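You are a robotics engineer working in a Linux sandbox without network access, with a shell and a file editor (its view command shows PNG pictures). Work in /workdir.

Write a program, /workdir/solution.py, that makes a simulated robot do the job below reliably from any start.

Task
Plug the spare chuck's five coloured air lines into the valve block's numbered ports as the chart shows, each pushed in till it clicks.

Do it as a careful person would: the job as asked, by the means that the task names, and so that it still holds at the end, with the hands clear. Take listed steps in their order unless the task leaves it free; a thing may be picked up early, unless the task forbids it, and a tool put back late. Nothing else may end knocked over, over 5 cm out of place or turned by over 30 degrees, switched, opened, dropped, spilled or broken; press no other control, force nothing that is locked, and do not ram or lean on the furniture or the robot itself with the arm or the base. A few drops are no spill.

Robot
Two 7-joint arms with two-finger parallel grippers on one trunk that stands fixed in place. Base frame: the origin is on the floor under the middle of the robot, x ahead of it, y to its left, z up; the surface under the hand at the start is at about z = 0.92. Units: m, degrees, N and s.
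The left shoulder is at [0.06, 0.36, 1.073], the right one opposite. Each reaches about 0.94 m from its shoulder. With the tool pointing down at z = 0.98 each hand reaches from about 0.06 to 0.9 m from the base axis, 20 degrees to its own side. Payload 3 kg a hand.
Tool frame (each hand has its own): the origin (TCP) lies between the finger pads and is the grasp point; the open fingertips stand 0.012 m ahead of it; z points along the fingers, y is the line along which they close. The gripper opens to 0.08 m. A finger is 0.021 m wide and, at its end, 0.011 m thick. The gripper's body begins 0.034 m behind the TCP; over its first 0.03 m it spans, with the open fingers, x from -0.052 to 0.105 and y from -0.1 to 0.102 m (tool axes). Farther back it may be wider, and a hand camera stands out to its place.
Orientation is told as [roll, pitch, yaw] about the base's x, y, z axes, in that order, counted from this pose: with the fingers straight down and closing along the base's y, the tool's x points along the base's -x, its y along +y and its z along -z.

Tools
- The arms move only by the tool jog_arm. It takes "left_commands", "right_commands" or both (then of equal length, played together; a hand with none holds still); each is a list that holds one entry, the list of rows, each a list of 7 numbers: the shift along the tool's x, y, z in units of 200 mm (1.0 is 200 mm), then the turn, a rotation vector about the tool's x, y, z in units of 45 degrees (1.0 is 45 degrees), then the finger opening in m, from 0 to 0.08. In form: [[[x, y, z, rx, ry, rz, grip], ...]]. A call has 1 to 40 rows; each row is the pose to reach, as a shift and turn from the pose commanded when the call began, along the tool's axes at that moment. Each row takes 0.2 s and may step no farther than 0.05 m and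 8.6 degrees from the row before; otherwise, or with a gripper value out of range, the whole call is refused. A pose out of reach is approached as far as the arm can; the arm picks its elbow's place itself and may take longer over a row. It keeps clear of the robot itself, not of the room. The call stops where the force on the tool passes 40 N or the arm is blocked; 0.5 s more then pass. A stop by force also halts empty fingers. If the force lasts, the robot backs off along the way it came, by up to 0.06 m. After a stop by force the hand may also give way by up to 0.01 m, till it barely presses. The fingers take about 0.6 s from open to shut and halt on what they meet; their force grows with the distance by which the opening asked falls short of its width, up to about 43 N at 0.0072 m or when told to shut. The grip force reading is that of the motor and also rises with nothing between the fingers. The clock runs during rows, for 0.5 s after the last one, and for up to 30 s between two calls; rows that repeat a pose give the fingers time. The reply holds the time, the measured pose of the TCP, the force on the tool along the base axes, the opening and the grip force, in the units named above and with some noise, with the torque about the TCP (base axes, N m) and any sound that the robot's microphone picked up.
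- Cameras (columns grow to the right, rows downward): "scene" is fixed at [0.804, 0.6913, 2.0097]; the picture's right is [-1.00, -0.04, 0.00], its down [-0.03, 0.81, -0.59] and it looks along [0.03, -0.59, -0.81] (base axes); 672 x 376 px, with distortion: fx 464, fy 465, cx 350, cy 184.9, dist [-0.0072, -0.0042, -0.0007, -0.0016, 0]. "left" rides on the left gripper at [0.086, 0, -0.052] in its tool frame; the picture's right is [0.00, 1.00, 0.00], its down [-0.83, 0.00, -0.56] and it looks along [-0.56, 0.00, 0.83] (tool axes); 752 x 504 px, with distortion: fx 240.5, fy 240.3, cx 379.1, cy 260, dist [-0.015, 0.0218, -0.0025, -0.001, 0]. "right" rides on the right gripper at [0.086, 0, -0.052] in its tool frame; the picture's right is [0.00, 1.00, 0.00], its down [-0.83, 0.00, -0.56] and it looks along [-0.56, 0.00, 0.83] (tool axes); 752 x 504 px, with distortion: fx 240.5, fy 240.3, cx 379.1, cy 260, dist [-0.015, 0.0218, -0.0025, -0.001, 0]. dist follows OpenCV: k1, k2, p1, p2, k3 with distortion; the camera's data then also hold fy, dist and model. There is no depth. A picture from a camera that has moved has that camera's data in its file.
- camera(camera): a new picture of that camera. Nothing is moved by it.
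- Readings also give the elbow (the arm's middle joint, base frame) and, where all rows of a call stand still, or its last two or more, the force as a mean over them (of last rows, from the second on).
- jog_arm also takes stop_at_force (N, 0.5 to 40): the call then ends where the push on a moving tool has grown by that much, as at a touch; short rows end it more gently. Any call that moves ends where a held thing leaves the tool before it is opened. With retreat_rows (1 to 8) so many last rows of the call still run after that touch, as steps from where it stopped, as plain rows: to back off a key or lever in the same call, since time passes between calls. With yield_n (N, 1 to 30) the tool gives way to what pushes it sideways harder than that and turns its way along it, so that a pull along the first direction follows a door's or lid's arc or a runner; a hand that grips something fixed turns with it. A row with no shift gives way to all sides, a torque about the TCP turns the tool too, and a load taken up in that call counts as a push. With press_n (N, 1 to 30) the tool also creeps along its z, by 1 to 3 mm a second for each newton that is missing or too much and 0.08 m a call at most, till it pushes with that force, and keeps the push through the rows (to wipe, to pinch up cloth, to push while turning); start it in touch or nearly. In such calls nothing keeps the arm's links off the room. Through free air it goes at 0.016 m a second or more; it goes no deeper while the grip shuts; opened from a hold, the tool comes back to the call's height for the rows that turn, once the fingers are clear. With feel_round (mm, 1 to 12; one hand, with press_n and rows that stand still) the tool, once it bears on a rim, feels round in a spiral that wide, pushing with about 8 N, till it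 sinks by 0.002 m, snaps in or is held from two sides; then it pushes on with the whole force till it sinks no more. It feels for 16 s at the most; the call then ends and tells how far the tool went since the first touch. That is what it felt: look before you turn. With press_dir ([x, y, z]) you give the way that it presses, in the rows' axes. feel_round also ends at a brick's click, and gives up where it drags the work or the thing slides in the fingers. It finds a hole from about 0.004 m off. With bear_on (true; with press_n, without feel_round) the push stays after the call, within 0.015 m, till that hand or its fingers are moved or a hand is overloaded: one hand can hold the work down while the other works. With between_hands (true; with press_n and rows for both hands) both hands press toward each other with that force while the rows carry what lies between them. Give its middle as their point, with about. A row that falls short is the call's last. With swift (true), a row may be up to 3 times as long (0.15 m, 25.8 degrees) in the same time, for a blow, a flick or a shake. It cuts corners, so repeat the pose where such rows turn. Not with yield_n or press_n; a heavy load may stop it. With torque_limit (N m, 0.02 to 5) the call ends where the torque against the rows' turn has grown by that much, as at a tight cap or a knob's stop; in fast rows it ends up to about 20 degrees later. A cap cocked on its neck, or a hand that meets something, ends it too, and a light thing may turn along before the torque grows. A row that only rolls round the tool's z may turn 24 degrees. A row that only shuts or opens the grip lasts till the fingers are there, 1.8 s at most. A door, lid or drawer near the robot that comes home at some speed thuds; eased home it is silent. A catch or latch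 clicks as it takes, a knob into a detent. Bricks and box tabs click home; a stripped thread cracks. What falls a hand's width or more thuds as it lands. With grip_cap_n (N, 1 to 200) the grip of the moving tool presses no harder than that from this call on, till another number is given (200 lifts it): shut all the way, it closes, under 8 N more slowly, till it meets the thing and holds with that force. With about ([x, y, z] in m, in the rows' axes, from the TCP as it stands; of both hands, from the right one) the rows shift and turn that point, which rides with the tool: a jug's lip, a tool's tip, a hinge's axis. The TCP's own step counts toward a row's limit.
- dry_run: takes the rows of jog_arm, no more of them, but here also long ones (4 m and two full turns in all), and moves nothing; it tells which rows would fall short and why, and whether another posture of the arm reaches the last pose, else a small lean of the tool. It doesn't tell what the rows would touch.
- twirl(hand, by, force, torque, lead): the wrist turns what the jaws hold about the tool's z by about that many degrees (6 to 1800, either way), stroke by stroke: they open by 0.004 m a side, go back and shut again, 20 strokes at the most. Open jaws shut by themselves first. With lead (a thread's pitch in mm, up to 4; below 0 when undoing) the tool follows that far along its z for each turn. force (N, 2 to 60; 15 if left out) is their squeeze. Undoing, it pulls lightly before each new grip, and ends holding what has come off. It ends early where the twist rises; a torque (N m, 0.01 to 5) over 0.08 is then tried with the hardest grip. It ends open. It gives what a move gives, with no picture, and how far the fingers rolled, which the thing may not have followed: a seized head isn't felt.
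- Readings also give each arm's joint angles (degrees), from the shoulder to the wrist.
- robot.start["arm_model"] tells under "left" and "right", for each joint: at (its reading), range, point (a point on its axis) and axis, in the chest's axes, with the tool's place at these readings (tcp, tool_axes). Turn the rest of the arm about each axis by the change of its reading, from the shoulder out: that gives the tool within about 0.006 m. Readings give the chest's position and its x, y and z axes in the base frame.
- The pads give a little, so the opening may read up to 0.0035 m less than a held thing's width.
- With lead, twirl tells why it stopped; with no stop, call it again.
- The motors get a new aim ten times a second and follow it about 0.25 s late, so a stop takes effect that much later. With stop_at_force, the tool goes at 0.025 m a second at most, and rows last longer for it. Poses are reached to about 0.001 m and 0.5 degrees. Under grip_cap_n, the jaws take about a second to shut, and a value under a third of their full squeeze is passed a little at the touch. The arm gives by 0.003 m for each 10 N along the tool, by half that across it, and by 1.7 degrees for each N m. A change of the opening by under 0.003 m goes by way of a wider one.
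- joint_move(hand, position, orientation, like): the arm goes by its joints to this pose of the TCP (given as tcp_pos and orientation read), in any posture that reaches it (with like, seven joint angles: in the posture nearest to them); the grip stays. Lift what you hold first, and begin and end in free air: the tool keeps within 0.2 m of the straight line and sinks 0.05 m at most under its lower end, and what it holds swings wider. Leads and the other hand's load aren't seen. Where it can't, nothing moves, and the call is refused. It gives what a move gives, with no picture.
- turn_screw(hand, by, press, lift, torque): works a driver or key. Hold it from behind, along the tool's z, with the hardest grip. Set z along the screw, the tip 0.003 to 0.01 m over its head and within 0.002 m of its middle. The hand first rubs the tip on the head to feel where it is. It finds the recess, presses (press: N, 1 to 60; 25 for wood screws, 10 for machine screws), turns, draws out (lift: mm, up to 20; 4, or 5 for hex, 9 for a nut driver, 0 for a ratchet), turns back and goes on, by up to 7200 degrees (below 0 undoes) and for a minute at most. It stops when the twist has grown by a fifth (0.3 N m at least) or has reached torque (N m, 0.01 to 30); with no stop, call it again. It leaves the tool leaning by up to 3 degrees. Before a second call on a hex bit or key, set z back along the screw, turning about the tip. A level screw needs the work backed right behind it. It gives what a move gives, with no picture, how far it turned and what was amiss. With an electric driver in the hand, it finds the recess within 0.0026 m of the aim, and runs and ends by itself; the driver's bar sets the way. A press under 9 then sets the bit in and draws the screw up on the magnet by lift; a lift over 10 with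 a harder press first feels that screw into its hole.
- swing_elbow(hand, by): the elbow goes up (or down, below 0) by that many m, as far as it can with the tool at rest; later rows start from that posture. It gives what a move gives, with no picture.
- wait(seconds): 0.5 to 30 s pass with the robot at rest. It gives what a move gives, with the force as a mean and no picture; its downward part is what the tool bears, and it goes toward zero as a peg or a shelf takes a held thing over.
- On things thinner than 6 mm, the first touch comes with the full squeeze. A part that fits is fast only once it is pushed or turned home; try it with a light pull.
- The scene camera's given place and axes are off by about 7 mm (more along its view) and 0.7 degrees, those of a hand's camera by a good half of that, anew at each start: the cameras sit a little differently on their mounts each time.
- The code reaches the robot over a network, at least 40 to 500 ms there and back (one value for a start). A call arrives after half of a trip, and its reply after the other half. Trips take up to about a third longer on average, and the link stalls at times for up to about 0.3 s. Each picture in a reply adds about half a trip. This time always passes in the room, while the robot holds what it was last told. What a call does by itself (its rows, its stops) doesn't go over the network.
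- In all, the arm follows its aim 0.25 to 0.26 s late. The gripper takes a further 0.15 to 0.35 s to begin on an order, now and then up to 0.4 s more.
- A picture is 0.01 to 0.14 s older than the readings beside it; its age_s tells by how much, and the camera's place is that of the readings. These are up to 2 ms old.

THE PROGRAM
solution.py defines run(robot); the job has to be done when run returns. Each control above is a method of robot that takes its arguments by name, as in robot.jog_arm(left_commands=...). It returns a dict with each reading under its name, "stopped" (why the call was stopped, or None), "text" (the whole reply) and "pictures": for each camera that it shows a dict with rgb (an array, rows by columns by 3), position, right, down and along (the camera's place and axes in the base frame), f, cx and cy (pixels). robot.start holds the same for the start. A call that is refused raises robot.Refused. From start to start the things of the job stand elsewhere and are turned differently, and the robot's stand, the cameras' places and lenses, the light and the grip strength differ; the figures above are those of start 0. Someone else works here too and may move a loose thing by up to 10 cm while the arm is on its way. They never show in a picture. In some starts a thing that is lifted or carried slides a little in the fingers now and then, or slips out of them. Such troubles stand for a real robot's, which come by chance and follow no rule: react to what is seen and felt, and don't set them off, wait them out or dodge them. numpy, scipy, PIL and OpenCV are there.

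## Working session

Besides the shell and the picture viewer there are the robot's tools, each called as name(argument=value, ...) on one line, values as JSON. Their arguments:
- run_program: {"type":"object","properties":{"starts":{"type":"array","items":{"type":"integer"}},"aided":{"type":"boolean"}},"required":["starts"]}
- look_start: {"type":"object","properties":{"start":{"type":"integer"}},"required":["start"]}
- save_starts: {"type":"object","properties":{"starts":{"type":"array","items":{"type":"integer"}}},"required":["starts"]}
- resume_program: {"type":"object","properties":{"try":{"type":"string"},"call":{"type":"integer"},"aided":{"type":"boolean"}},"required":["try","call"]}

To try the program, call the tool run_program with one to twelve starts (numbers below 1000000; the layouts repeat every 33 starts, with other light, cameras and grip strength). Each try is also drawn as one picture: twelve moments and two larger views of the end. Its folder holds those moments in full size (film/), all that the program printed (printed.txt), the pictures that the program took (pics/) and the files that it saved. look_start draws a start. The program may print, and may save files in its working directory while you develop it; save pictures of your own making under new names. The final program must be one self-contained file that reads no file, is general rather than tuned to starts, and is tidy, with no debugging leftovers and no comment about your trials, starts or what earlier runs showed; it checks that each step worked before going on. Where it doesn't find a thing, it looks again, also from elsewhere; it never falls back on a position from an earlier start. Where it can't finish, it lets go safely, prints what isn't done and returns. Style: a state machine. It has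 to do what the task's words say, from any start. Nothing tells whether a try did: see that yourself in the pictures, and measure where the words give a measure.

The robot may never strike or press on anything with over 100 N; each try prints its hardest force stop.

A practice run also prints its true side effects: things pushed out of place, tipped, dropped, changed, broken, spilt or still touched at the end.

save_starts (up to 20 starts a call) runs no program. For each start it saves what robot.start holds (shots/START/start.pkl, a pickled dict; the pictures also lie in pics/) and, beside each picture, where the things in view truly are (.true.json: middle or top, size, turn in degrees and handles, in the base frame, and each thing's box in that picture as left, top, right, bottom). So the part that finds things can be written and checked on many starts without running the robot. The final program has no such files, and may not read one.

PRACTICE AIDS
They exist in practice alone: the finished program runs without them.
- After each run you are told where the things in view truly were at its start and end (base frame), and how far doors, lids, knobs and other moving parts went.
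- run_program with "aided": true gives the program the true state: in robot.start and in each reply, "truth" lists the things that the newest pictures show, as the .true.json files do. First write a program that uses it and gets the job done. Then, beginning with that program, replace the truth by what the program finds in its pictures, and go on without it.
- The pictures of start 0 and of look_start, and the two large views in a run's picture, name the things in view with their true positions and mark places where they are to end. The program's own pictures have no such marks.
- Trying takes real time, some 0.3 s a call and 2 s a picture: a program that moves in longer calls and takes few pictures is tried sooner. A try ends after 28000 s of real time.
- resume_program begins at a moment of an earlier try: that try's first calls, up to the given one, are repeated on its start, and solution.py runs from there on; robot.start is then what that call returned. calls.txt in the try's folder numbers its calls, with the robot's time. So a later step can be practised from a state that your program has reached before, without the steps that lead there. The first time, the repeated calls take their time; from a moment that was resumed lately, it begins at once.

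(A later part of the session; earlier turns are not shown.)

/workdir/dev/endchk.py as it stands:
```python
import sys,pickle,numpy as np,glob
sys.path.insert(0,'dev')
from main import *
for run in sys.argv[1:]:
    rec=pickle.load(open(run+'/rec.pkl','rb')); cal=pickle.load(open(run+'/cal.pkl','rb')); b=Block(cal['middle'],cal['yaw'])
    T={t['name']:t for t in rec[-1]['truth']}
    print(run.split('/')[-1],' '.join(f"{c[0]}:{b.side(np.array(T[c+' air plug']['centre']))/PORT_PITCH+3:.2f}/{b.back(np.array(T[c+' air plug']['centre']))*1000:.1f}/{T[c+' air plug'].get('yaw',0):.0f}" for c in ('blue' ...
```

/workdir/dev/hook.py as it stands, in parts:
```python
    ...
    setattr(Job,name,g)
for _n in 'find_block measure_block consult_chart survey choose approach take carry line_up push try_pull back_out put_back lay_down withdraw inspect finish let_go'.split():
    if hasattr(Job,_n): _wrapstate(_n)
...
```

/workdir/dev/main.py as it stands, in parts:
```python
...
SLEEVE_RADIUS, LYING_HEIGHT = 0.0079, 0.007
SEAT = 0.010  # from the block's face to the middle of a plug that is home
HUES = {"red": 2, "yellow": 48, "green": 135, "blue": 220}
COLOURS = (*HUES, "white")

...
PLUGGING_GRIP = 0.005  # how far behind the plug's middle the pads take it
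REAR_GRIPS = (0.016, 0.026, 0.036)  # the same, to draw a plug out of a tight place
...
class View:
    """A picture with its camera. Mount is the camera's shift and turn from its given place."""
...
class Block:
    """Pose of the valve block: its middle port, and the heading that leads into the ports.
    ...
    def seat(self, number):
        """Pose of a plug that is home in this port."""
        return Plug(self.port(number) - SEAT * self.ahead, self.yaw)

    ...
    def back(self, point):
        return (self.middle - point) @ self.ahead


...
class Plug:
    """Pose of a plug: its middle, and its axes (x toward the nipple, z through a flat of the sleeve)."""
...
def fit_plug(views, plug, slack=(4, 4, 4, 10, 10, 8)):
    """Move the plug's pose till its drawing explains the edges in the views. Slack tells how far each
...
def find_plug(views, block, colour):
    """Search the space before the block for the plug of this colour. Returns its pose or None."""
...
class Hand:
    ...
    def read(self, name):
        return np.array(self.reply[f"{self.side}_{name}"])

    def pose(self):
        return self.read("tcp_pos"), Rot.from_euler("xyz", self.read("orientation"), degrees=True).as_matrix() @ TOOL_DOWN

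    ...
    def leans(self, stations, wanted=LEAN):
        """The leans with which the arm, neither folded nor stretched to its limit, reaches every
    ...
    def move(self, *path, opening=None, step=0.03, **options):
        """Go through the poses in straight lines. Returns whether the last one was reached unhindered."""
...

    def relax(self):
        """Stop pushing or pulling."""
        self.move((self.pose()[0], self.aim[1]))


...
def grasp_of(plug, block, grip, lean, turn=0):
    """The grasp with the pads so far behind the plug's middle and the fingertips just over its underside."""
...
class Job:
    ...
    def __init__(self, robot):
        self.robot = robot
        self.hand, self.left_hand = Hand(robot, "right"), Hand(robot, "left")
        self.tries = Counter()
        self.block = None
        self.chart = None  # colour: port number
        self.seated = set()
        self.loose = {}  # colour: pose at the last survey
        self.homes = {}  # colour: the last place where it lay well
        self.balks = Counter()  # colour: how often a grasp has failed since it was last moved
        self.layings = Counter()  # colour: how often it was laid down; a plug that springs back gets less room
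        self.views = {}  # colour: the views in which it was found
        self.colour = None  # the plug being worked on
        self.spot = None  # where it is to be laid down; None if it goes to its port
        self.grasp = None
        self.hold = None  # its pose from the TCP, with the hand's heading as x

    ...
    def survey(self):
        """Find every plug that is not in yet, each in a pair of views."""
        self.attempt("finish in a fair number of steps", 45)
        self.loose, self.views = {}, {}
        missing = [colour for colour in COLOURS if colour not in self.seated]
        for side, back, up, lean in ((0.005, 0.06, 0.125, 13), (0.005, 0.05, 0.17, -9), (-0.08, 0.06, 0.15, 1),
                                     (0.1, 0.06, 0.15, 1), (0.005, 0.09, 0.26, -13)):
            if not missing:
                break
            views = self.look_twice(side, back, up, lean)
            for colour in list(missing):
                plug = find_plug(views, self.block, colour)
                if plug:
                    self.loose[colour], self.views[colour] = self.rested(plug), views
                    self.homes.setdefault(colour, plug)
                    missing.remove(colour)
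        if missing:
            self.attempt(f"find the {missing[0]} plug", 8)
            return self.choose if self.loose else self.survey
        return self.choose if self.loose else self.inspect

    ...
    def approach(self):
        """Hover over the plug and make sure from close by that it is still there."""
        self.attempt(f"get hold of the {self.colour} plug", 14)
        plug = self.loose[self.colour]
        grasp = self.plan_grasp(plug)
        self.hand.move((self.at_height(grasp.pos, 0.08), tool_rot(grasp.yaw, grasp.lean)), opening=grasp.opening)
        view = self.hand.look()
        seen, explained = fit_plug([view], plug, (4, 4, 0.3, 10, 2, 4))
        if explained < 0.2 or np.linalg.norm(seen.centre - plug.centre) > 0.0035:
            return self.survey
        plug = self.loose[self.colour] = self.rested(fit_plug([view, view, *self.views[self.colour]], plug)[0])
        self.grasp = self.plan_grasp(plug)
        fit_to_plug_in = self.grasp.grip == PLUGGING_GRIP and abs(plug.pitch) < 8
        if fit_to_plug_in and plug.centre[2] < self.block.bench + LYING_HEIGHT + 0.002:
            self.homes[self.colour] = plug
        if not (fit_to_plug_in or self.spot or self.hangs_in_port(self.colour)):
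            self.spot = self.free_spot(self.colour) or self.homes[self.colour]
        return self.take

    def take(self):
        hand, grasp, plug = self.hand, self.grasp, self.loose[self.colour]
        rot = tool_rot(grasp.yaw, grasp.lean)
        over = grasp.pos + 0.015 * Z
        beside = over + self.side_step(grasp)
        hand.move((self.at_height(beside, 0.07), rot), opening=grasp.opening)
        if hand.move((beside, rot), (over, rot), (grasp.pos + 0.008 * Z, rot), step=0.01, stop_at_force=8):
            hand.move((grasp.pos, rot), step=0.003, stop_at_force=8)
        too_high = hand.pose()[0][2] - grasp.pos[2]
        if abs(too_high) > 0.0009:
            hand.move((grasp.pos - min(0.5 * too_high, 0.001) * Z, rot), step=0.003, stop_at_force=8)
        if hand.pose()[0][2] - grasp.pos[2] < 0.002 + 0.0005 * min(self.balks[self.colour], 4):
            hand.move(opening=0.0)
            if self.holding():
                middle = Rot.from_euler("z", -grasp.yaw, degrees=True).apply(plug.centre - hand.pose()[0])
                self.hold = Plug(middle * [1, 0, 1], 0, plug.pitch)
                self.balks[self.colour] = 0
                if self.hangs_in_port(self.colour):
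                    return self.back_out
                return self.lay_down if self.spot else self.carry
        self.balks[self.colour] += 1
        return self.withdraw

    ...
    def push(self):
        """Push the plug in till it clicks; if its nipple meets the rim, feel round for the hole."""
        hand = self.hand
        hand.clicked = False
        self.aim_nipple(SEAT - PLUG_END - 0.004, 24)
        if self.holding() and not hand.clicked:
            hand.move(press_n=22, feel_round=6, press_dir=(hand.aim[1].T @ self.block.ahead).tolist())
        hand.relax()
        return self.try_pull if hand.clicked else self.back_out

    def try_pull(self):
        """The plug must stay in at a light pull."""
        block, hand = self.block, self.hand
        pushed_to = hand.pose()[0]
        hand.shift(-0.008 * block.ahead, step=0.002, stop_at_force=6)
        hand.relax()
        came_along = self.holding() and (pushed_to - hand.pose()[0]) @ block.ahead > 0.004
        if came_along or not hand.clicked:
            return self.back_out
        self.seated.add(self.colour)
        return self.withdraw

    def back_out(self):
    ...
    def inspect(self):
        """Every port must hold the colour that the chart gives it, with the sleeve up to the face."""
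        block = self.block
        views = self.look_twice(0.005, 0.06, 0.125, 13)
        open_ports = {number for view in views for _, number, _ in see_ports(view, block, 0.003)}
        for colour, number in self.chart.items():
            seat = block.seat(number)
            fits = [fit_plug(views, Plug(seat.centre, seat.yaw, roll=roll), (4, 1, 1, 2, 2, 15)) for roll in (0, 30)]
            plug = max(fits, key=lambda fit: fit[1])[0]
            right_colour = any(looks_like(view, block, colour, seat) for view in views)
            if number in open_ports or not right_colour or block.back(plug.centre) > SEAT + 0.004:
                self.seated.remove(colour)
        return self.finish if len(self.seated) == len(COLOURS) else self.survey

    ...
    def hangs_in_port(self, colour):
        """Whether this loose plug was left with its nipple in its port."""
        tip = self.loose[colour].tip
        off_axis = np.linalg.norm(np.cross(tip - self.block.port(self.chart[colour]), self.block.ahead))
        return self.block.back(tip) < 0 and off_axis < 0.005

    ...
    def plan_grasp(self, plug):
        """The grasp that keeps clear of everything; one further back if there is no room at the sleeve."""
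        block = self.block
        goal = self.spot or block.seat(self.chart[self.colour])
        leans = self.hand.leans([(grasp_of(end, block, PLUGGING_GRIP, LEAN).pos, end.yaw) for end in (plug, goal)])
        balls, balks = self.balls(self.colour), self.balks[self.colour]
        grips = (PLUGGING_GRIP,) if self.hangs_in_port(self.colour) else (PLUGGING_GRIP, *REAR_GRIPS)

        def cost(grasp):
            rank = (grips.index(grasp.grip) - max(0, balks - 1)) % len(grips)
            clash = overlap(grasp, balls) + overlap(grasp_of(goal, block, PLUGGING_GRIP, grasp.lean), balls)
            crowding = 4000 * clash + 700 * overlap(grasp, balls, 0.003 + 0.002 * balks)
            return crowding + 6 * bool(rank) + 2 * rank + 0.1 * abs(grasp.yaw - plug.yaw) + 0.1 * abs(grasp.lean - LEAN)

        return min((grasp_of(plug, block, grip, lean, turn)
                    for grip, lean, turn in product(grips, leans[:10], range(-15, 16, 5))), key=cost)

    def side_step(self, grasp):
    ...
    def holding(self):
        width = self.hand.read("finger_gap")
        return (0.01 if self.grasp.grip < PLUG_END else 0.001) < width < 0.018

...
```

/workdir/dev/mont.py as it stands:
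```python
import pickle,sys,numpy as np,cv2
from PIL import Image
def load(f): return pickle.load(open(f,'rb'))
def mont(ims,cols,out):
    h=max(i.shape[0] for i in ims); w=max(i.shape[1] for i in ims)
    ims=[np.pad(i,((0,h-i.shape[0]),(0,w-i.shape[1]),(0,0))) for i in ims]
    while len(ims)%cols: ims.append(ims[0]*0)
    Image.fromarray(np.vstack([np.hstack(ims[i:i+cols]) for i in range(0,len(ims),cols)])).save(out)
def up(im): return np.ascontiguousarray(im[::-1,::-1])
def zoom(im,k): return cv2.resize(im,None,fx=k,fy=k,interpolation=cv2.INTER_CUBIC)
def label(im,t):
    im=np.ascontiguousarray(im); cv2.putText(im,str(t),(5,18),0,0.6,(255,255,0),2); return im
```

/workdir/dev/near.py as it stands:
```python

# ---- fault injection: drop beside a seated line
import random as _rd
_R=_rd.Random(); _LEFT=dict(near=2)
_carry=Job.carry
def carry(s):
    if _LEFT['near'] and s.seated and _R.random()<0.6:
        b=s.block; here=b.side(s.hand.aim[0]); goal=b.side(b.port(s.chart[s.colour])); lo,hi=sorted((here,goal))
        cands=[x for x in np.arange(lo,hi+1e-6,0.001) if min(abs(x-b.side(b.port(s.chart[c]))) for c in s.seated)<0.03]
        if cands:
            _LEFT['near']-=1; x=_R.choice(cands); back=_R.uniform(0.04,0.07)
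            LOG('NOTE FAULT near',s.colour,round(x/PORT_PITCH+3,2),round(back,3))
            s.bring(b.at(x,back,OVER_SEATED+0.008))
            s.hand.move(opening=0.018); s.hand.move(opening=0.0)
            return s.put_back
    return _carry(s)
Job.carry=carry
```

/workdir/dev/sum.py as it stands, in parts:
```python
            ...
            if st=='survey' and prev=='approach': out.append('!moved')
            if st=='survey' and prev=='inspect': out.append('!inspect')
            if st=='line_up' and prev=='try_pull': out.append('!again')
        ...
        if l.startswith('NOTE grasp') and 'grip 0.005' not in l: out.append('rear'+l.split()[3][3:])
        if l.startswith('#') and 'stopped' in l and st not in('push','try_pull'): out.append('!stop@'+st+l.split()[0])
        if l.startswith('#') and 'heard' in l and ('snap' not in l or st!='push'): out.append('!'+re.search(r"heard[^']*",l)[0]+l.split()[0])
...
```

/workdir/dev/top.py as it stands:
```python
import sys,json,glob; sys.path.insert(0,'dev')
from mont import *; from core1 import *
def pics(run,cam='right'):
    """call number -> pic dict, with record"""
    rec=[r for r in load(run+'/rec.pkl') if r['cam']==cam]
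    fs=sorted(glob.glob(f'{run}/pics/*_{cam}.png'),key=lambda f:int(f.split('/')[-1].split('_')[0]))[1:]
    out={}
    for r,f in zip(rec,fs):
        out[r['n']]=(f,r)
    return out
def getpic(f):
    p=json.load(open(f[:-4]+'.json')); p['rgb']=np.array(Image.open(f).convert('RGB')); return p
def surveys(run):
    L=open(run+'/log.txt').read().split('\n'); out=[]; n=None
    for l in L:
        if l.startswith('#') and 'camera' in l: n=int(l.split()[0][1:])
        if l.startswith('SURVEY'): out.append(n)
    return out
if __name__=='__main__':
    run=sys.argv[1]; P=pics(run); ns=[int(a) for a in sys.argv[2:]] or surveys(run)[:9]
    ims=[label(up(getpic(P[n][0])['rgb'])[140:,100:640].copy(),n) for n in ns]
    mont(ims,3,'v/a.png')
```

```bash
cd /workdir && cat > dev/t21.py <<'EOF'
import sys,glob,pickle; sys.path.insert(0,'dev')
from top import pics,getpic,surveys
from main import *
chart=dict(blue=1,yellow=2,green=3,white=4,red=5)
for run in sys.argv[1:]:
    P=pics(run); cal=pickle.load(open(run+'/cal.pkl','rb')); b=Block(cal['middle'],cal['yaw']); k=sorted(P); print(run)
    for n in surveys(run)+[k[-1]]:
        i=k.index(n); ns=k[i-1:i+1]
        if ns[1]-ns[0]!=2: continue
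        views=[View(getpic(P[m][0]),cal['mount']) for m in ns]; out=[]
        for c,p in chart.items():
            t=[t for t in P[n][1]['truth'] if t['name']==c+' air plug']
            if not t or t[0]['centre'][2]<0.95: continue
            t=t[0]; seat=b.seat(p)
            s,e=max((fit_plug(views,Plug(seat.centre,seat.yaw,roll=roll),(4,1,1,2,2,15)) for roll in (0,30)),key=lambda f:f[1])
            out.append(f"{c[0]} {b.back(s.centre)*1000:5.1f}/{b.back(np.array(t['centre']))*1000:4.1f}")
        if out: print('  ',n,' | '.join(out))
EOF
python dev/t21.py runs/016_start60 runs/012_start35 runs/012_start60 runs/016_start35
```

```text
runs/016_start60
   60 b  11.1/10.6
   75 b  11.2/10.6
   92 b  11.2/10.6
   105 b  12.2/11.6
   117 b  12.0/11.6
   129 b  11.8/11.6
   141 b  11.7/11.6
   156 b  12.1/11.6
   173 b  11.9/11.6
   184 b  11.9/11.6
   195 b  12.4/12.6
   206 b  12.6/12.6
   222 b  12.9/12.6
   243 b  12.9/12.6 | y  10.7/10.2
   259 b  13.0/12.6 | y  10.8/10.2
   280 b  13.0/12.6 | y  10.8/10.2 | r  10.3/ 9.2
   301 b  12.4/12.6 | y  10.3/10.2 | w  11.3/ 9.5 | r  10.0/ 9.2
   322 b  13.1/12.6 | y  11.1/10.2 | g  11.1/ 9.9 | w  11.7/ 9.5 | r  10.6/ 9.2
runs/012_start35
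   75 b  11.6/10.3
   96 b  11.1/11.0 | y  11.2/11.7
   111 b  11.5/11.0 | y  11.1/11.7
   133 b  11.2/11.0 | y  10.9/11.7 | r   9.7/10.9
   154 b  10.9/11.0 | y  10.7/11.7 | w  11.0/10.9 | r   9.6/10.9
   175 b  11.2/11.0 | y  11.1/11.7 | g  10.7/10.2 | w  11.0/10.9 | r   9.9/10.9
runs/012_start60
   60 b  11.6/10.9
   75 b  11.2/10.9
   96 b  11.2/10.9 | y  10.1/ 9.8
   111 b  11.3/10.9 | y  10.3/ 9.8
   132 b  11.6/10.9 | y  10.6/ 9.8 | r  10.5/10.5
   153 b  11.4/10.9 | y  10.4/ 9.8 | w  11.5/ 9.6 | r  10.5/10.5
   174 b  11.5/10.9 | y  10.4/ 9.8 | g  10.6/ 9.7 | w  11.5/ 9.6 | r  10.6/10.5
runs/016_start35
   75 b  11.6/11.7
   96 b  11.5/11.7 | y  10.4/10.2
   112 b  11.4/11.7 | y  10.3/10.2
   134 b  11.5/11.7 | y  10.4/10.2 | r  10.4/10.5
   155 b  11.4/11.7 | y  10.4/10.2 | w  10.9/10.6 | r  10.4/10.5
   172 b  11.7/11.7 | y  10.4/10.2 | w  10.8/10.6 | r  10.1/10.5
   187 b  11.6/11.7 | y  10.3/10.2 | w  11.0/10.6 | r  11.6/12.6
   199 b  11.7/11.7 | y  10.5/10.2 | w  11.2/10.6 | r  12.0/12.6
   214 b  11.6/11.7 | y  10.4/10.2 | w  11.0/10.6 | r  12.1/12.6
   236 b  11.4/11.7 | y  10.7/10.2 | g  10.9/11.5 | w  11.1/10.6 | r  12.0/12.6
```

```bash
cd /workdir && grep -h -B7 -A2 "heard: pop" runs/015_start107/log.txt runs/015_start85/log.txt runs/015_start74/log.txt | sed -E "s/ T \[[^]]*\]//; s/j4 [0-9.]* //; s/ jog_ r//" | cut -c1-210
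```

```text
STATE take blue  
NOTE grasp grip 0.005 turn 0 lean 9 overlap 0.0 0.4 (1.00,11,36.4 y0 p-1) err [-0.5 -1.1  0.2] [0.6751 0.1654 0.9643]
#91 t128.1 [0.6756, 0.1652, 0.9908] [0.0, -8.8, 45.3] F [0.9, -0.1, -1.4] gap 0.0218 0.0  
#92 t129.6 [0.6748, 0.1653, 0.9729] [0.0, -8.7, 45.3] F [-0.5, -0.9, -0.3] gap 0.0218 0.0  {'stop_at_force': 8}
#93 t131.0 [0.6757, 0.1655, 0.9646] [0.0, -8.8, 45.3] F [0.5, 0.1, -0.3] gap 0.0218 0.0  {'stop_at_force': 8}
#94 t132.2 [0.6751, 0.1656, 0.9646] [0.0, -8.7, 45.3] F [-2.6, 1.1, -0.5] gap 0.015 22.9  
STATE back_out blue  hold [ 6.1 -0.  -8.4] p-0.6 r0.0
#95 t134.4 [0.6615, 0.1508, 0.9643] [0.0, -8.8, 45.3] F [-0.3, -0.6, -0.2] gap 0.015 21.9 ['heard: pop'] {'stop_at_force': 25}
      moved blue air plug [0.68, 0.171, 0.956] -> [0.666, 0.156, 0.956] -44.0 90
#96 t135.4 [0.6615, 0.1509, 0.9642] [0.0, -8.8, 45.3] F [0.5, -0.7, 0.0] gap 0.015 22.5  
--
STATE take blue  
NOTE grasp grip 0.005 turn 0 lean 7 overlap 0.0 0.6 (0.99,10,36.1 y0 p-1) err [-1.5  0.  -0.3] [ 0.6393 -0.0102  0.9636]
#75 t114.0 [0.64, -0.0099, 0.9897] [-0.1, -7.0, 45.9] F [-0.5, -0.3, -0.9] gap 0.0215 0.0  
#76 t115.7 [0.64, -0.0095, 0.9705] [-0.1, -7.0, 45.4] F [-0.7, 1.0, -0.2] gap 0.0215 0.1  {'stop_at_force': 8}
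#77 t117.1 [0.64, -0.0095, 0.964] [-0.1, -7.0, 45.4] F [0.1, 0.1, -0.3] gap 0.0215 0.0  {'stop_at_force': 8}
#78 t118.4 [0.6403, -0.01, 0.964] [-0.1, -7.0, 45.4] F [1.1, -1.4, 0.2] gap 0.0146 40.2  
STATE back_out blue  hold [ 5.1  0.  -8.3] p-1.3 r0.0
#79 t120.7 [0.6244, -0.0245, 0.9639] [-0.1, -7.0, 45.4] F [-0.6, -0.1, 0.1] gap 0.0146 39.5 ['heard: pop'] {'stop_at_force': 25}
      moved blue air plug [0.645, -0.006, 0.956] -> [0.629, -0.02, 0.956] -45.0 90
#80 t121.8 [0.6244, -0.0245, 0.9638] [-0.1, -7.0, 45.4] F [0.0, 0.1, -0.3] gap 0.0146 40.5  
--
STATE take red  
NOTE grasp grip 0.005 turn 0 lean 17 overlap 0.0 0.0 (5.00,10,36.6 y-0 p1) err [-0.9 -0.1  0.4] [0.7815 0.0584 0.9654]
#279 t485.4 [0.7801, 0.0584, 0.9904] [0.1, -16.9, 44.3] F [-0.6, -0.5, 0.5] gap 0.0216 0.1  
#280 t487.2 [0.7809, 0.0577, 0.9724] [0.1, -17.0, 44.2] F [-0.3, -0.9, 0.6] gap 0.0216 0.1  {'stop_at_force': 8}
#281 t488.9 [0.7816, 0.059, 0.9653] [0.1, -16.9, 44.3] F [-0.3, -0.2, 0.3] gap 0.0216 0.1  {'stop_at_force': 8}
#282 t490.5 [0.7818, 0.0585, 0.9654] [0.1, -16.9, 44.2] F [-0.9, -0.4, -0.1] gap 0.015 28.3  
STATE back_out red  hold [ 7.5  0.  -9. ] p1.3 r0.0
#283 t493.0 [0.767, 0.0443, 0.9644] [0.2, -16.9, 44.3] F [-0.6, 0.6, 0.0] gap 0.015 27.6 ['heard: pop'] {'stop_at_force': 25}
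      moved red air plug [0.787, 0.064, 0.956] -> [0.772, 0.05, 0.955] -46.0 90
#284 t494.3 [0.767, 0.0443, 0.9643] [0.1, -16.9, 44.3] F [-0.1, -0.5, 0.3] gap 0.0146 28.1  
```

```bash
cd /workdir && python - <<'EOF'
p='dev/main.py'; s=open(p).read()
def rep(a,b):
    global s
    assert s.count(a)==1,(s.count(a),a)
    s=s.replace(a,b)
rep('''                if self.hangs_in_port(self.colour):
                    return self.back_out
''','''                if self.hangs_in_port(self.colour):
                    latched = self.presses[self.colour] == 1 and self.block.back(plug.centre) < SEAT + LATCH_PLAY
                    return self.press_home if latched else self.back_out
''')
rep('''            hand.move(press_n=22, feel_round=6, press_dir=(hand.aim[1].T @ self.block.ahead).tolist())
''','''            hand.press(self.block.ahead, 22, feel_round=6)
''')
rep('''        came_along = self.holding() and (pushed_to - hand.pose()[0]) @ block.ahead > 0.004
        if came_along or not hand.clicked:
            return self.back_out
        self.seated.add(self.colour)
        return self.withdraw
''','''        came_along = self.holding() and (pushed_to - hand.pose()[0]) @ block.ahead > LATCH_PLAY
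        return self.back_out if came_along or not hand.clicked else self.press_home

    def press_home(self):
        """Take up the latch's play, which a pull on the plug or on its line leaves open."""
        if self.holding():
            self.hand.press(self.block.ahead, 20)
            self.hand.relax()
        self.presses[self.colour] += 1
        self.seated.add(self.colour)
        return self.withdraw
''')
rep('''    def relax(self):
''','''    def press(self, way, force, **options):
        self.move(press_n=force, press_dir=(self.aim[1].T @ way).tolist(), **options)

    def relax(self):
''')
rep('''            if number in open_ports or not right_colour or block.back(plug.centre) > SEAT + 0.004:
''','''            tolerance = LATCH_PLAY / 2 if self.presses[colour] == 1 else LATCH_PLAY
            if number in open_ports or not right_colour or block.back(plug.centre) > SEAT + tolerance:
''')
rep('''SEAT = 0.010  # from the block's face to the middle of a plug that is home
''','''SEAT = 0.010  # from the block's face to the middle of a plug that is home
LATCH_PLAY = 0.004  # a plug that stands out farther than this is not latched
''')
rep('''        self.views = {}  # colour: the views''','''        self.presses = Counter()  # colour: how often it was pressed home
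        self.views = {}  # colour: the views''')
rep('''        grips = (PLUGGING_GRIP,) if self.hangs_in_port(self.colour) else (PLUGGING_GRIP, *REAR_GRIPS)
''','''        grips, turns = (PLUGGING_GRIP, *REAR_GRIPS), range(-15, 16, 5)
        if self.hangs_in_port(self.colour):
            grips, turns = (PLUGGING_GRIP,), (0,)
''')
rep('''(grips.index(grasp.grip) - max(0, balks - 1)) % len(grips)''','''(grips.index(grasp.grip) - balks) % len(grips)''')
rep('''        return min((grasp_of(plug, block, grip, lean, turn)
                    for grip, lean, turn in product(grips, leans[:10], range(-15, 16, 5))), key=cost)
''','''        return min((grasp_of(plug, block, *choice) for choice in product(grips, leans[:10], turns)), key=cost)
''')
rep('''the {self.colour} plug", 14)''','''the {self.colour} plug", 20)''')
rep('''number of steps", 45)''','''number of steps", 60)''')
open(p,'w').write(s)
p='dev/hook.py'; s=open(p).read()
s=s.replace('try_pull back_out','try_pull press_home back_out')
open(p,'w').write(s)
p='dev/sum.py'; s=open(p).read()
s=s.replace("            if st=='survey' and prev=='inspect'","            if st=='press_home' and prev=='take': out.append('!repress:'+w[2][0])\n            if st=='survey' and prev=='inspect'")
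s=s.replace("not in('push','try_pull')","not in('push','try_pull','press_home')")
open(p,'w').write(s)
EOF
cat dev/main.py dev/hook.py dev/near.py > solution.py; python -c "import solution"; rm -f log.txt
```

```text
(no output)
```

run_program(starts=[60,35,54,38], aided=true)

```text
start 60: the program ran to its end; ended at 382 s after 265 calls; force stops 0; side effects: none; picture: runs/017_start60/film.png
truly, at the start (base frame, m): yellow air line middle [0.351, -0.287, 0.923]; yellow air plug middle [0.416, -0.359, 0.927], turned -97.0 degrees; blue air line middle [0.334, -0.299, 0.923]; blue air plug middle [0.405, -0.396, 0.927], turned -94.0 degrees; white air line middle [0.322, -0.313, 0.923]; white air plug middle [0.401, -0.431, 0.927], turned -89.0 degrees; red air line middle [0.312, -0.327, 0.923]; red air plug middle [0.402, -0.473, 0.927], turned -88.0 degrees; green air line middle [0.302, -0.345, 0.923]; green air plug middle [0.396, -0.544, 0.927], turned -97.0 degrees; port chart middle [0.447, -0.048, 0.987], turned -94.0 degrees; finished parts tray middle [0.64, -0.1, 0.935], turned -90.0 degrees; nail brush middle [0.56, -0.41, 0.937], turned -90.0 degrees; hex key middle [0.56, -0.56, 0.922], turned -80.0 degrees; sponge middle [0.65, -0.54, 0.936]; air supply valve middle [0.656, -0.691, 0.982], turned to 90.0 degrees (shut 0.0, open 90.0)
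truly, at the end (base frame, m): yellow air line middle [0.375, -0.318, 0.937]; yellow air plug middle [0.452, -0.398, 0.956], turned -90.0 degrees; blue air line middle [0.358, -0.299, 0.931]; blue air plug middle [0.452, -0.36, 0.956], turned -90.0 degrees; white air line middle [0.353, -0.334, 0.931]; white air plug middle [0.452, -0.474, 0.956], turned -90.0 degrees; red air line middle [0.345, -0.35, 0.929]; red air plug middle [0.452, -0.512, 0.956], turned -90.0 degrees; green air line middle [0.31, -0.302, 0.929]; green air plug middle [0.452, -0.436, 0.956], turned -90.0 degrees; nail brush middle [0.56, -0.41, 0.937], turned -90.0 degrees; hex key middle [0.56, -0.56, 0.922], turned -80.0 degrees; sponge middle [0.65, -0.54, 0.936]; finished workpiece middle [0.66, -0.31, 0.933], turned -10.0 degrees; rubber stamp middle [0.7, -0.43, 0.959], turned -90.0 degrees; air supply valve middle [0.656, -0.691, 0.982], turned to 90.0 degrees (shut 0.0, open 90.0)
truly, parts that move: air supply valve turns from 0 (shut) to 90 (open) degrees: 90 at the start, 90 to 90 on the way, 90 at the end; chuck valve turns from 0 (shut) to 90 (open) degrees: 0 at the start, 0 to 0 on the way, 0 at the end
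Done: blue in port 1, yellow in port 2, green in port 3, white in port 4, red in port 5

start 35: the program ran to its end; ended at 335 s after 215 calls; force stops 0; side effects: none; picture: runs/017_start35/film.png
truly, at the start (base frame, m): yellow air line middle [0.514, -0.034, 0.923]; yellow air plug middle [0.598, -0.056, 0.927], turned -48.0 degrees; blue air line middle [0.518, -0.05, 0.923]; blue air plug middle [0.63, -0.072, 0.927], turned -43.0 degrees; white air line middle [0.526, -0.064, 0.923]; white air plug middle [0.675, -0.091, 0.927], turned -45.0 degrees; red air line middle [0.526, -0.078, 0.923]; red air plug middle [0.7, -0.118, 0.927], turned -44.0 degrees; green air line middle [0.52, -0.101, 0.923]; green air plug middle [0.714, -0.167, 0.927], turned -52.0 degrees; port chart middle [0.347, 0.151, 0.987], turned -28.0 degrees; finished parts tray middle [0.594, 0.311, 0.935], turned -45.0 degrees; finished workpiece middle [0.757, 0.177, 0.933], turned 35.0 degrees; nail brush middle [0.757, 0.036, 0.937], turned -45.0 degrees
truly, at the end (base frame, m): yellow air line middle [0.562, -0.029, 0.938]; yellow air plug middle [0.672, -0.032, 0.956], turned -45.0 degrees; blue air line middle [0.536, -0.029, 0.932]; blue air plug middle [0.645, -0.005, 0.956], turned -45.0 degrees; white air line middle [0.557, -0.057, 0.928]; white air plug middle [0.725, -0.087, 0.955], turned -45.0 degrees; red air line middle [0.562, -0.076, 0.929]; red air plug middle [0.752, -0.113, 0.956], turned -45.0 degrees; green air line middle [0.511, -0.067, 0.928]; green air plug middle [0.699, -0.059, 0.956], turned -45.0 degrees; nail brush middle [0.757, 0.036, 0.937], turned -45.0 degrees; hex key middle [0.863, -0.07, 0.922], turned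 -35.0 degrees; sponge middle [0.912, 0.007, 0.936]; finished workpiece middle [0.757, 0.177, 0.933], turned 35.0 degrees; rubber stamp middle [0.87, 0.121, 0.959], turned -45.0 degrees; air supply valve middle [1.023, -0.095, 0.982], turned to 90.0 degrees (shut 0.0, open 90.0)
truly, parts that move: air supply valve turns from 0 (shut) to 90 (open) degrees: 90 at the start, 90 to 90 on the way, 90 at the end; chuck valve turns from 0 (shut) to 90 (open) degrees: 0 at the start, 0 to 0 on the way, 0 at the end
Done: blue in port 1, yellow in port 2, green in port 3, white in port 4, red in port 5

start 54: the program ran to its end; ended at 390 s after 235 calls; force stops 0; side effects: none; picture: runs/017_start54/film.png
truly, at the start (base frame, m): yellow air line middle [0.548, -0.055, 0.923]; yellow air plug middle [0.636, -0.054, 0.927], turned -48.0 degrees; blue air line middle [0.55, -0.075, 0.923]; blue air plug middle [0.665, -0.082, 0.927], turned -46.0 degrees; white air line middle [0.555, -0.09, 0.923]; white air plug middle [0.699, -0.104, 0.927], turned -46.0 degrees; red air line middle [0.556, -0.117, 0.923]; red air plug middle [0.713, -0.157, 0.927], turned -39.0 degrees; green air line middle [0.57, -0.137, 0.923]; green air plug middle [0.777, -0.186, 0.927], turned -43.0 degrees; port chart middle [0.466, 0.203, 0.987], turned -36.0 degrees; finished parts tray middle [0.629, 0.276, 0.935], turned -45.0 degrees; finished workpiece middle [0.792, 0.141, 0.933], turned 35.0 degrees
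truly, at the end (base frame, m): yellow air line middle [0.596, -0.066, 0.937]; yellow air plug middle [0.707, -0.068, 0.956], turned -46.0 degrees; blue air line middle [0.561, -0.059, 0.929]; blue air plug middle [0.68, -0.041, 0.955], turned -45.0 degrees; white air line middle [0.598, -0.096, 0.933]; white air plug middle [0.761, -0.122, 0.956], turned -45.0 degrees; red air line middle [0.598, -0.109, 0.93]; red air plug middle [0.788, -0.148, 0.956], turned -45.0 degrees; green air line middle [0.541, -0.107, 0.928]; green air plug middle [0.734, -0.095, 0.955], turned -44.0 degrees; nail brush middle [0.792, 0.0, 0.937], turned -45.0 degrees; hex key middle [0.898, -0.106, 0.922], turned -35.0 degrees; sponge middle [0.948, -0.028, 0.936]; finished workpiece middle [0.792, 0.141, 0.933], turned 35.0 degrees; rubber stamp middle [0.905, 0.085, 0.959], turned -45.0 degrees; air supply valve middle [1.058, -0.131, 0.982], turned to 90.0 degrees (shut 0.0, open 90.0)
truly, parts that move: air supply valve turns from 0 (shut) to 90 (open) degrees: 90 at the start, 90 to 90 on the way, 90 at the end; chuck valve turns from 0 (shut) to 90 (open) degrees: 0 at the start, 0 to 0 on the way, 0 at the end
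Done: blue in port 1, yellow in port 2, green in port 3, white in port 4, red in port 5

start 38: the program ran to its end; ended at 444 s after 243 calls; force stops 0; side effects: none; picture: runs/017_start38/film.png
truly, at the start (base frame, m): yellow air line middle [0.529, 0.04, 0.923]; yellow air plug middle [0.62, 0.038, 0.927], turned -38.0 degrees; blue air line middle [0.52, 0.021, 0.923]; blue air plug middle [0.634, -0.002, 0.927], turned -42.0 degrees; white air line middle [0.524, 0.008, 0.923]; white air plug middle [0.67, -0.024, 0.927], turned -45.0 degrees; red air line middle [0.529, -0.006, 0.923]; red air plug middle [0.704, -0.04, 0.927], turned -41.0 degrees; green air line middle [0.53, -0.04, 0.923]; green air plug middle [0.719, -0.116, 0.927], turned -38.0 degrees; port chart middle [0.435, 0.321, 0.987], turned -44.0 degrees; finished parts tray middle [0.594, 0.382, 0.935], turned -45.0 degrees
truly, at the end (base frame, m): yellow air line middle [0.561, 0.042, 0.937]; yellow air plug middle [0.672, 0.038, 0.956], turned -45.0 degrees; blue air line middle [0.542, 0.04, 0.929]; blue air plug middle [0.645, 0.064, 0.956], turned -43.0 degrees; white air line middle [0.56, 0.012, 0.932]; white air plug middle [0.725, -0.015, 0.956], turned -45.0 degrees; red air line middle [0.561, -0.005, 0.929]; red air plug middle [0.752, -0.042, 0.956], turned -45.0 degrees; green air line middle [0.504, 0.005, 0.929]; green air plug middle [0.699, 0.012, 0.956], turned -45.0 degrees; nail brush middle [0.757, 0.106, 0.937], turned -45.0 degrees; hex key middle [0.863, 0.0, 0.922], turned -35.0 degrees; sponge middle [0.912, 0.078, 0.936]; finished workpiece middle [0.757, 0.248, 0.933], turned 35.0 degrees; rubber stamp middle [0.87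, 0.191, 0.959], turned -45.0 degrees; port chart middle [0.435, 0.321, 0.987], turned -44.0 degrees
truly, parts that move: air supply valve turns from 0 (shut) to 90 (open) degrees: 90 at the start, 90 to 90 on the way, 90 at the end
Done: blue in port 1, yellow in port 2, green in port 3, white in port 4, red in port 5
```

```bash
cd /workdir && python dev/sum.py runs/017*; python dev/endchk.py runs/017*; grep -A8 "STATE try_pull" runs/017_start60/log.txt | sed -E "s/ T \[[^]]*\]//; s/j4 [0-9.]* //; s/ jog_ r//; s/'press_dir.*//" | cut -c1-250 | head -22; grep -h -A2 "STATE press_home" runs/017*/log.txt | grep -o " F \[[^]]*\]" | paste - - | head -24; python dev/t21.py runs/017_start60 runs/017_start38 | grep -B1 "^runs\|g  " 
```

```text
017_start35 Y>-0.18 B Y G>6.16 R W [near] !put_back !balk:g rear16 G>6.18 G | Done
017_start38 Y>-0.18 Y>-0.18 B [near] !put_back !stop@take#98 !stop@take#99 !balk:y !moved !moved !moved rear16 !stop@take#127 !stop@take#128 !balk:y rear26 Y>-0.18 !stop@lay_down#144 Y R W G | Done
017_start54 G>6.16 R>5.05 W Y>-0.18 B [near] !put_back Y>-0.18 [near] !put_back Y R G | Done
017_start60 Y>-0.18 B W>2.95 Y G>6.21 R W [near] !put_back !moved !moved !moved !moved !moved !moved !moved !moved rear36 G>6.18 G | Done
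017_start35 b:1.01/9.8/-45 y:2.01/9.7/-45 g:3.02/9.5/-45 w:4.02/10.8/-45 r:5.01/10.0/-45
017_start38 b:1.01/10.3/-43 y:2.00/9.5/-45 g:2.98/8.8/-45 w:3.97/9.4/-45 r:4.97/9.4/-45
017_start54 b:0.99/10.0/-45 y:2.00/9.9/-46 g:3.00/9.9/-44 w:4.01/9.8/-45 r:4.99/9.1/-45
017_start60 b:0.99/9.8/-90 y:1.99/9.6/-90 g:2.99/9.5/-90 w:3.99/9.3/-90 r:4.99/9.2/-90
STATE try_pull blue  hold [ 5.7 -0.  -7.5] p0.0 r0.0
#53 t82.0 [0.4451, -0.36, 0.9631] [0.1, -7.1, -0.4] F [-0.7, 0.5, -0.3] gap 0.0146 37.2 ['stopped in row 2 (right hand): the force on the tool changed by as much as was asked; the commanded pose now l'] {'stop_at_force': 6}
#54 t83.1 [0.4451, -0.36, 0.9632] [0.2, -7.0, -0.4] F [0.1, 0.5, -2.9] gap 0.0146 36.9  
STATE press_home blue  hold [ 5.7 -0.  -7.5] p0.0 r0.0
#55 t83.9 [0.4452, -0.36, 0.9633] [0.1, -6.7, -0.4] F [-17.2, -2.3, 1.7] gap 0.0146 36.9  {'press_n': 20, 
#56 t85.0 [0.4452, -0.36, 0.9633] [0.1, -6.7, -0.4] F [-16.9, -1.2, 0.8] gap 0.0146 37.0  
STATE withdraw blue  hold [ 5.7 -0.  -7.5] p0.0 r0.0
#57 t87.1 [0.4452, -0.36, 0.9633] [0.1, -6.7, -0.4] F [0.0, 0.3, 0.6] gap 0.0217 0.1  
#58 t88.7 [0.4442, -0.3589, 1.0103] [0.1, -6.7, -0.4] F [-0.3, 1.1, 0.0] gap 0.0217 0.0  
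--
STATE try_pull yellow  hold [ 5.2  0.  -7.4] p0.0 r0.0
#91 t140.2 [0.4464, -0.3981, 0.9631] [-0.1, -7.0, -0.1] F [0.3, 0.3, 0.3] gap 0.0147 37.4 ['stopped in row 3 (right hand): the force on the tool changed by as much as was asked; the commanded pose now l'] {'stop_at_force': 6}
#92 t141.3 [0.4464, -0.3981, 0.9631] [-0.1, -7.0, -0.1] F [0.2, 0.3, 0.2] gap 0.0147 36.6  
STATE press_home yellow  hold [ 5.2  0.  -7.4] p0.0 r0.0
#93 t142.2 [0.4465, -0.3982, 0.9632] [0.0, -6.7, -0.1] F [-15.1, -0.4, 4.7] gap 0.0147 37.3  {'press_n': 20, 
#94 t143.2 [0.4465, -0.3982, 0.9632] [0.0, -6.7, -0.1] F [-14.0, 0.3, 3.3] gap 0.0147 36.8  
STATE withdraw yellow  hold [ 5.2  0.  -7.4] p0.0 r0.0
#95 t144.9 [0.4465, -0.3982, 0.9632] [0.0, -6.7, -0.1] F [-0.5, 0.2, 0.3] gap 0.0215 0.1  
#96 t146.6 [0.4483, -0.3983, 1.0089] [-0.1, -6.7, -0.1] F [0.4, 0.0, -0.3] gap 0.0215 0.1  
--
STATE try_pull red  hold [ 5.9 -0.  -7.5] p0.0 r0.0
#129 t194.6 [0.4447, -0.5119, 0.9627] [-0.1, -7.1, -0.3] F [0.6, 0.6, 0.2] gap 0.015 36.4 ['stopped in row 3 (right hand): the force on the tool changed by as much as was asked; the commanded pose now l'] {'stop_at_force': 6}
 F [-12.2, -9.2, 3.1]	 F [-11.5, -8.8, 3.7]
 F [-14.7, -10.5, 3.1]	 F [-15.5, -10.9, 3.6]
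 F [-14.8, -9.8, 2.8]	 F [-14.7, -8.7, 3.2]
 F [-14.4, -11.3, 4.2]	 F [-13.8, -10.4, 2.4]
 F [-13.9, -10.3, 2.4]	 F [-14.7, -9.7, 3.3]
 F [-13.2, -10.5, 2.5]	 F [-12.1, -10.0, 1.8]
 F [-12.2, -9.9, 0.0]	 F [-12.1, -8.8, 0.1]
 F [-15.1, -8.8, 1.9]	 F [-14.9, -9.0, 2.3]
 F [-12.6, -8.0, -0.1]	 F [-13.3, -8.2, 1.1]
 F [-12.0, -7.4, 1.8]	 F [-11.8, -7.6, 2.1]
 F [-10.4, -6.2, 1.9]	 F [-10.0, -7.4, 1.6]
 F [-11.8, -8.5, 0.2]	 F [-10.8, -9.5, -0.4]
 F [-14.3, -9.5, 3.4]	 F [-14.6, -9.6, 2.7]
 F [-15.9, -9.5, 3.2]	 F [-17.9, -9.2, 1.9]
 F [-15.4, -11.1, 7.1]	 F [-16.3, -9.8, 5.7]
 F [-17.2, -2.3, 1.7]	 F [-16.9, -1.2, 0.8]
 F [-15.1, -0.4, 4.7]	 F [-14.0, 0.3, 3.3]
 F [-17.4, -1.4, 4.0]	 F [-16.6, -0.9, 3.7]
 F [-16.1, -2.0, 4.4]	 F [-16.4, -0.3, 3.7]
 F [-16.6, -1.0, 4.5]	 F [-16.0, -1.5, 4.7]
runs/017_start60
--
   241 b  10.7/ 9.8 | y  10.1/ 9.6 | w  11.2/ 9.3 | r  10.3/ 9.2
   264 b  10.5/ 9.8 | y   9.8/ 9.6 | g   9.7/ 9.5 | w  10.6/ 9.3 | r   9.8/ 9.2
runs/017_start38
--
   219 b  11.0/10.3 | y   9.6/ 9.5 | w  10.2/ 9.4 | r   9.5/ 9.4
   242 b  11.5/10.3 | y  10.0/ 9.5 | g  10.3/ 8.8 | w  10.7/ 9.4 | r   9.8/ 9.4
```

```bash
cd /workdir && grep -h -B1 -A8 "feel_round" runs/015_start107/log.txt runs/015_start85/log.txt | sed -E "s/ T \[[^]]*\]//; s/j4 [0-9.]* //; s/ jog_ r//; s/'press_dir.*//" | cut -c1-330; grep -h "commanded pose" -r runs/017_start60/calls.txt | head -3; head -c 600 runs/017_start60/calls.txt;  dev/lg runs/017_start60 170 | sed -n '/FAULT near/,$p' | grep -v "choose\|STATE survey" | head -40
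```

```text
      moved yellow air plug [0.696, 0.132, 0.959] -> [0.705, 0.142, 0.958] -44.0 85
#210 t321.4 [0.7038, 0.1406, 0.9648] [0.3, -5.1, 45.7] F [-2.7, -2.0, -0.6] gap 0.0149 21.8 ['the right tool went since the first touch: [0.003, 0.0028, -0.0013]', 'heard: snap', 'stopped in row 1 (right hand): it sank and bears again, or is held from two sides; the commanded pose is now t'] {'press_n': 22, 'feel_round': 6, 
      moved yellow air plug [0.705, 0.142, 0.958] -> [0.707, 0.144, 0.957] -44.0 87
#211 t322.4 [0.7038, 0.1406, 0.9648] [0.4, -5.1, 45.7] F [-2.3, -1.6, -0.1] gap 0.0149 22.3  
STATE try_pull yellow  hold [ 5.9 -0.  -8.7] p-6.7 r0.0
#212 t323.5 [0.7036, 0.1403, 0.9648] [0.4, -5.0, 45.7] F [-3.5, -3.3, 0.2] gap 0.0149 22.0 ['stopped in row 3 (right hand): the force on the tool changed by as much as was asked; the commanded pose now l'] {'stop_at_force': 6}
#213 t324.4 [0.7036, 0.1403, 0.9648] [0.4, -5.0, 45.7] F [-2.7, -2.7, 0.2] gap 0.0149 22.0  
STATE withdraw yellow  hold [ 5.9 -0.  -8.7] p-6.7 r0.0
#214 t326.0 [0.7036, 0.1403, 0.9649] [0.4, -5.0, 45.7] F [0.4, 0.6, -0.6] gap 0.0217 0.0  
#215 t327.6 [0.7011, 0.1374, 1.0094] [0.4, -4.9, 45.7] F [-0.2, -0.8, -0.1] gap 0.0217 0.2  
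--
      moved yellow air plug [0.658, -0.045, 0.958] -> [0.67, -0.034, 0.958] -45.0 84
#205 t339.8 [0.6666, -0.0381, 0.9641] [3.0, -5.6, 44.3] F [-3.9, -4.0, 0.3] gap 0.0148 40.0 ['the right tool went since the first touch: [0.002, 0.0018, -0.0019]', 'heard: snap', 'stopped in row 1 (right hand): it sank and bears again, or is held from two sides; the commanded pose is now t'] {'press_n': 22, 'feel_round': 6, 
#206 t340.9 [0.6666, -0.0381, 0.9641] [3.0, -5.6, 44.3] F [-4.2, -2.8, 0.2] gap 0.0148 40.2  
STATE try_pull yellow  hold [ 6.8  0.  -8. ] p-5.9 r0.0
#207 t342.3 [0.6665, -0.0382, 0.9639] [2.9, -5.9, 44.3] F [-0.6, -1.3, 0.2] gap 0.0148 40.4 ['stopped in row 3 (right hand): the force on the tool changed by as much as was asked; the commanded pose now l'] {'stop_at_force': 6}
#208 t343.3 [0.6666, -0.0381, 0.9641] [3.1, -5.5, 44.3] F [-1.3, 0.0, 1.2] gap 0.0148 40.2  
STATE withdraw yellow  hold [ 6.8  0.  -8. ] p-5.9 r0.0
#209 t344.6 [0.6665, -0.0381, 0.964] [3.1, -5.5, 44.3] F [0.5, -0.4, 0.3] gap 0.0216 0.1  
#210 t346.3 [0.6641, -0.0412, 1.0097] [3.1, -5.6, 44.3] F [-0.4, 0.7, -0.2] gap 0.0216 0.1  
STATE survey yellow  
1 4.3 s jog_arm
2 6.2 s jog_arm
3 8.0 s jog_arm
4 8.2 s camera
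5 10.0 s jog_arm
6 10.1 s camera
7 12.5 s jog_arm
8 12.7 s camera
9 14.7 s jog_arm
10 14.8 s camera
11 16.8 s jog_arm
12 17.0 s camera
13 18.8 s jog_arm
14 18.9 s camera
15 20.7 s jog_arm
16 20.9 s camera
17 22.9 s jog_arm
18 27.1 s jog_arm
19 27.3 s camera
20 31.7 s jog_arm
21 33.5 s jog_arm
22 33.7 s camera
23 35.6 s jog_arm
24 35.8 s camera
25 39.0 s jog_arm
26 39.1 s camera
27 40.8 s jog_arm
28 43.7 s jog_arm
29 45.2 s jog_arm
30 46.4 s jog_arm
31 47.9 s jog_arm
32 50.9 s jog_arm
33 52.4 s jog_arm
34 53.6 s jog_arm
35 55.5 s joNOTE FAULT near green 5.39 0.064
STATE put_back green  hold [ 4.5 -0.  -7.5] p0.0 r0.0
STATE withdraw green  hold [ 4.5 -0.  -7.5] p0.0 r0.0
SURVEY G(5.34,50,13.2 y13 p27) seated ['blue', 'red', 'white', 'yellow']
STATE approach green  
NOTE fit 1 d [-3.1 -3.6 -0.4] tip d [-0.8 -7.4 -5.3] p 14.2 r -1.3 expl 0.30
SURVEY G(5.34,50,13.2 y13 p27) seated ['blue', 'red', 'white', 'yellow']
STATE approach green  
NOTE fit 1 d [-3.3 -3.8 -0.5] tip d [-1.  -7.9 -5.3] p 14.4 r -1.2 expl 0.28
SURVEY G(5.34,50,13.0 y13 p27) seated ['blue', 'red', 'white', 'yellow']
STATE approach green  
NOTE fit 1 d [-2.1 -3.  -0.3] tip d [-0.3 -6.5 -3.7] p 17.6 r -2.7 expl 0.24
SURVEY G(5.33,51,13.7 y14 p29) seated ['blue', 'red', 'white', 'yellow']
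STATE approach green  
NOTE fit 1 d [-1.5 -3.3 -0.2] tip d [ 0.4 -7.2 -3.2] p 20.7 r -0.2 expl 0.24
SURVEY G(5.34,50,13.2 y13 p27) seated ['blue', 'red', 'white', 'yellow']
STATE approach green  
NOTE fit 1 d [-2.2 -3.  -0.2] tip d [-0.4 -6.6 -3.6] p 18.3 r -2.3 expl 0.26
SURVEY G(5.34,50,13.3 y13 p28) seated ['blue', 'red', 'white', 'yellow']
STATE approach green  
NOTE fit 1 d [-2.2 -3.2 -0.4] tip d [-0.2 -6.7 -4. ] p 18.1 r -0.7 expl 0.25
SURVEY G(5.34,50,13.8 y14 p29) seated ['blue', 'red', 'white', 'yellow']
STATE approach green  
NOTE fit 1 d [-1.8 -3.6 -0.3] tip d [ 0.2 -8.5 -3.4] p 20.5 r -2.0 expl 0.25
SURVEY G(5.34,51,13.6 y13 p29) seated ['blue', 'red', 'white', 'yellow']
STATE approach green  
NOTE fit 1 d [-1.  -3.6 -0.5] tip d [ 0.8 -8.3 -3.3] p 20.8 r -2.9 expl 0.25
SURVEY G(5.38,52,9.1 y7 p10) seated ['blue', 'red', 'white', 'yellow']
STATE approach green  
NOTE fit 1 d [-1.9 -1.2 -0.4] tip d [-1.6 -1.9 -4.5] p -0.6 r -0.5 expl 0.42
STATE take green  
NOTE grasp grip 0.036 turn 5 lean 15 overlap 0.0 0.2 (5.40,52,7.0 y5 p0) err [-0.6 -0.1 -0.2] [ 0.3712 -0.5305  0.9356]
STATE lay_down green spot (6.18,68,7.0 y0 p0) hold [37.9 -0.  -9. ] p0.0 r0.0
STATE withdraw green  hold [37.9 -0.  -9. ] p0.0 r0.0
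SURVEY G(6.17,68,7.0 y0 p0) seated ['blue', 'red', 'white', 'yellow']
STATE approach green  
NOTE fit 1 d [ 0.8 -0.3 -0.3] tip d [ 0.8 -0.4 -0.8] p -1.2 r -0.4 expl 0.46
STATE take green  
NOTE grasp grip 0.005 turn 0 lean 7 overlap 0.0 0.0 (6.18,67,7.0 y-0 p0) err [-1.5  0.3 -0.2] [ 0.3875 -0.5567  0.9344]
STATE carry green  hold [ 5.4 -0.  -7.9] p0.0 r0.0
```

```bash
cd /workdir && cat > dev/t22.py <<'EOF'
import sys,glob,pickle,time; sys.path.insert(0,'dev')
from top import *
import main
from main import *
for run,c in (('runs/017_start60','green'),('runs/017_start38','yellow')):
    P=pics(run); cal=pickle.load(open(run+'/cal.pkl','rb')); b=Block(cal['middle'],cal['yaw']); k=sorted(P)
    L=open(run+'/log.txt').read().split('\n'); ns=[]; n=None; last=None; prev=''
    for l in L:
        if l.startswith('#') and 'camera' in l: n=int(l.split()[0][1:])
        if l.startswith('SURVEY'): last=n
        if l.startswith('STATE'):
            if l.split()[1]=='survey' and prev=='approach': ns.append(last)
            prev=l.split()[1]
    ims=[]
    for n in ns[:3]:
        i=k.index(n); views=[View(getpic(P[m][0]),cal['mount']) for m in k[i-1:i+2]]
        t=[t for t in P[n][1]['truth'] if t['name']==c+' air plug'][0]
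        p=find_plug(views[:2],b,c); e=fit_plug(views[:2],p)[1]
        q,e2=fit_plug(views[:2],Plug([*p.centre[:2],b.bench+LYING_HEIGHT],p.yaw))
        r=find_plug(views,b,c)
        f=lambda p:'None' if p is None else f'{np.round((p.centre-t["centre"])*1000,1)} y{p.yaw:.0f} p{p.pitch:.0f}'
        print(run,n,t.get('yaw'),t.get('tilt'),'|',f(p),round(e,2),'|',f(q),round(e2,2),'| 3 views',f(r))
        if n==ns[0]: ims=[label(up(getpic(P[m][0])['rgb'])[140:,100:640].copy(),m) for m in k[i-1:i+2]]; globals().setdefault('A',[]).extend(ims)
mont(A,3,'v/a.png')
EOF
python dev/t22.py
```

```text
runs/017_start60 178 -84.0 90 | [1.2 2.1 2.7] y13 p27 0.34 | [0.  1.8 2. ] y14 p29 0.35 | 3 views [-0.5  0.3 -0.2] y5 p0
runs/017_start60 184 -84.0 90 | [1.2 2.1 3.2] y13 p27 0.35 | [-0.1  1.7  2.3] y15 p29 0.35 | 3 views [-0.4  0.2 -0.3] y5 p0
runs/017_start60 190 -84.0 90 | [1.  2.  3.2] y12 p27 0.34 | [-0.3  1.7  2.5] y15 p30 0.34 | 3 views [-0.6  0.1  0.1] y5 p1
runs/017_start38 105 -30.0 90 | [ 1.1  1.4 -4.3] y58 p5 0.34 | [-0.6 -3.   1.7] y58 p2 0.4 | 3 views [ 1.   0.7 -3. ] y59 p2
runs/017_start38 111 -30.0 90 | [ 1.1  1.5 -4.3] y58 p4 0.35 | [-0.5 -2.9  1.8] y59 p2 0.41 | 3 views [-0.5 -2.3  0.7] y59 p-0
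runs/017_start38 117 -30.0 90 | [ 0.8  1.4 -4.3] y59 p4 0.34 | [-0.6 -2.6  1.4] y58 p5 0.39 | 3 views [-0.9 -3.   1.3] y59 p-0
```

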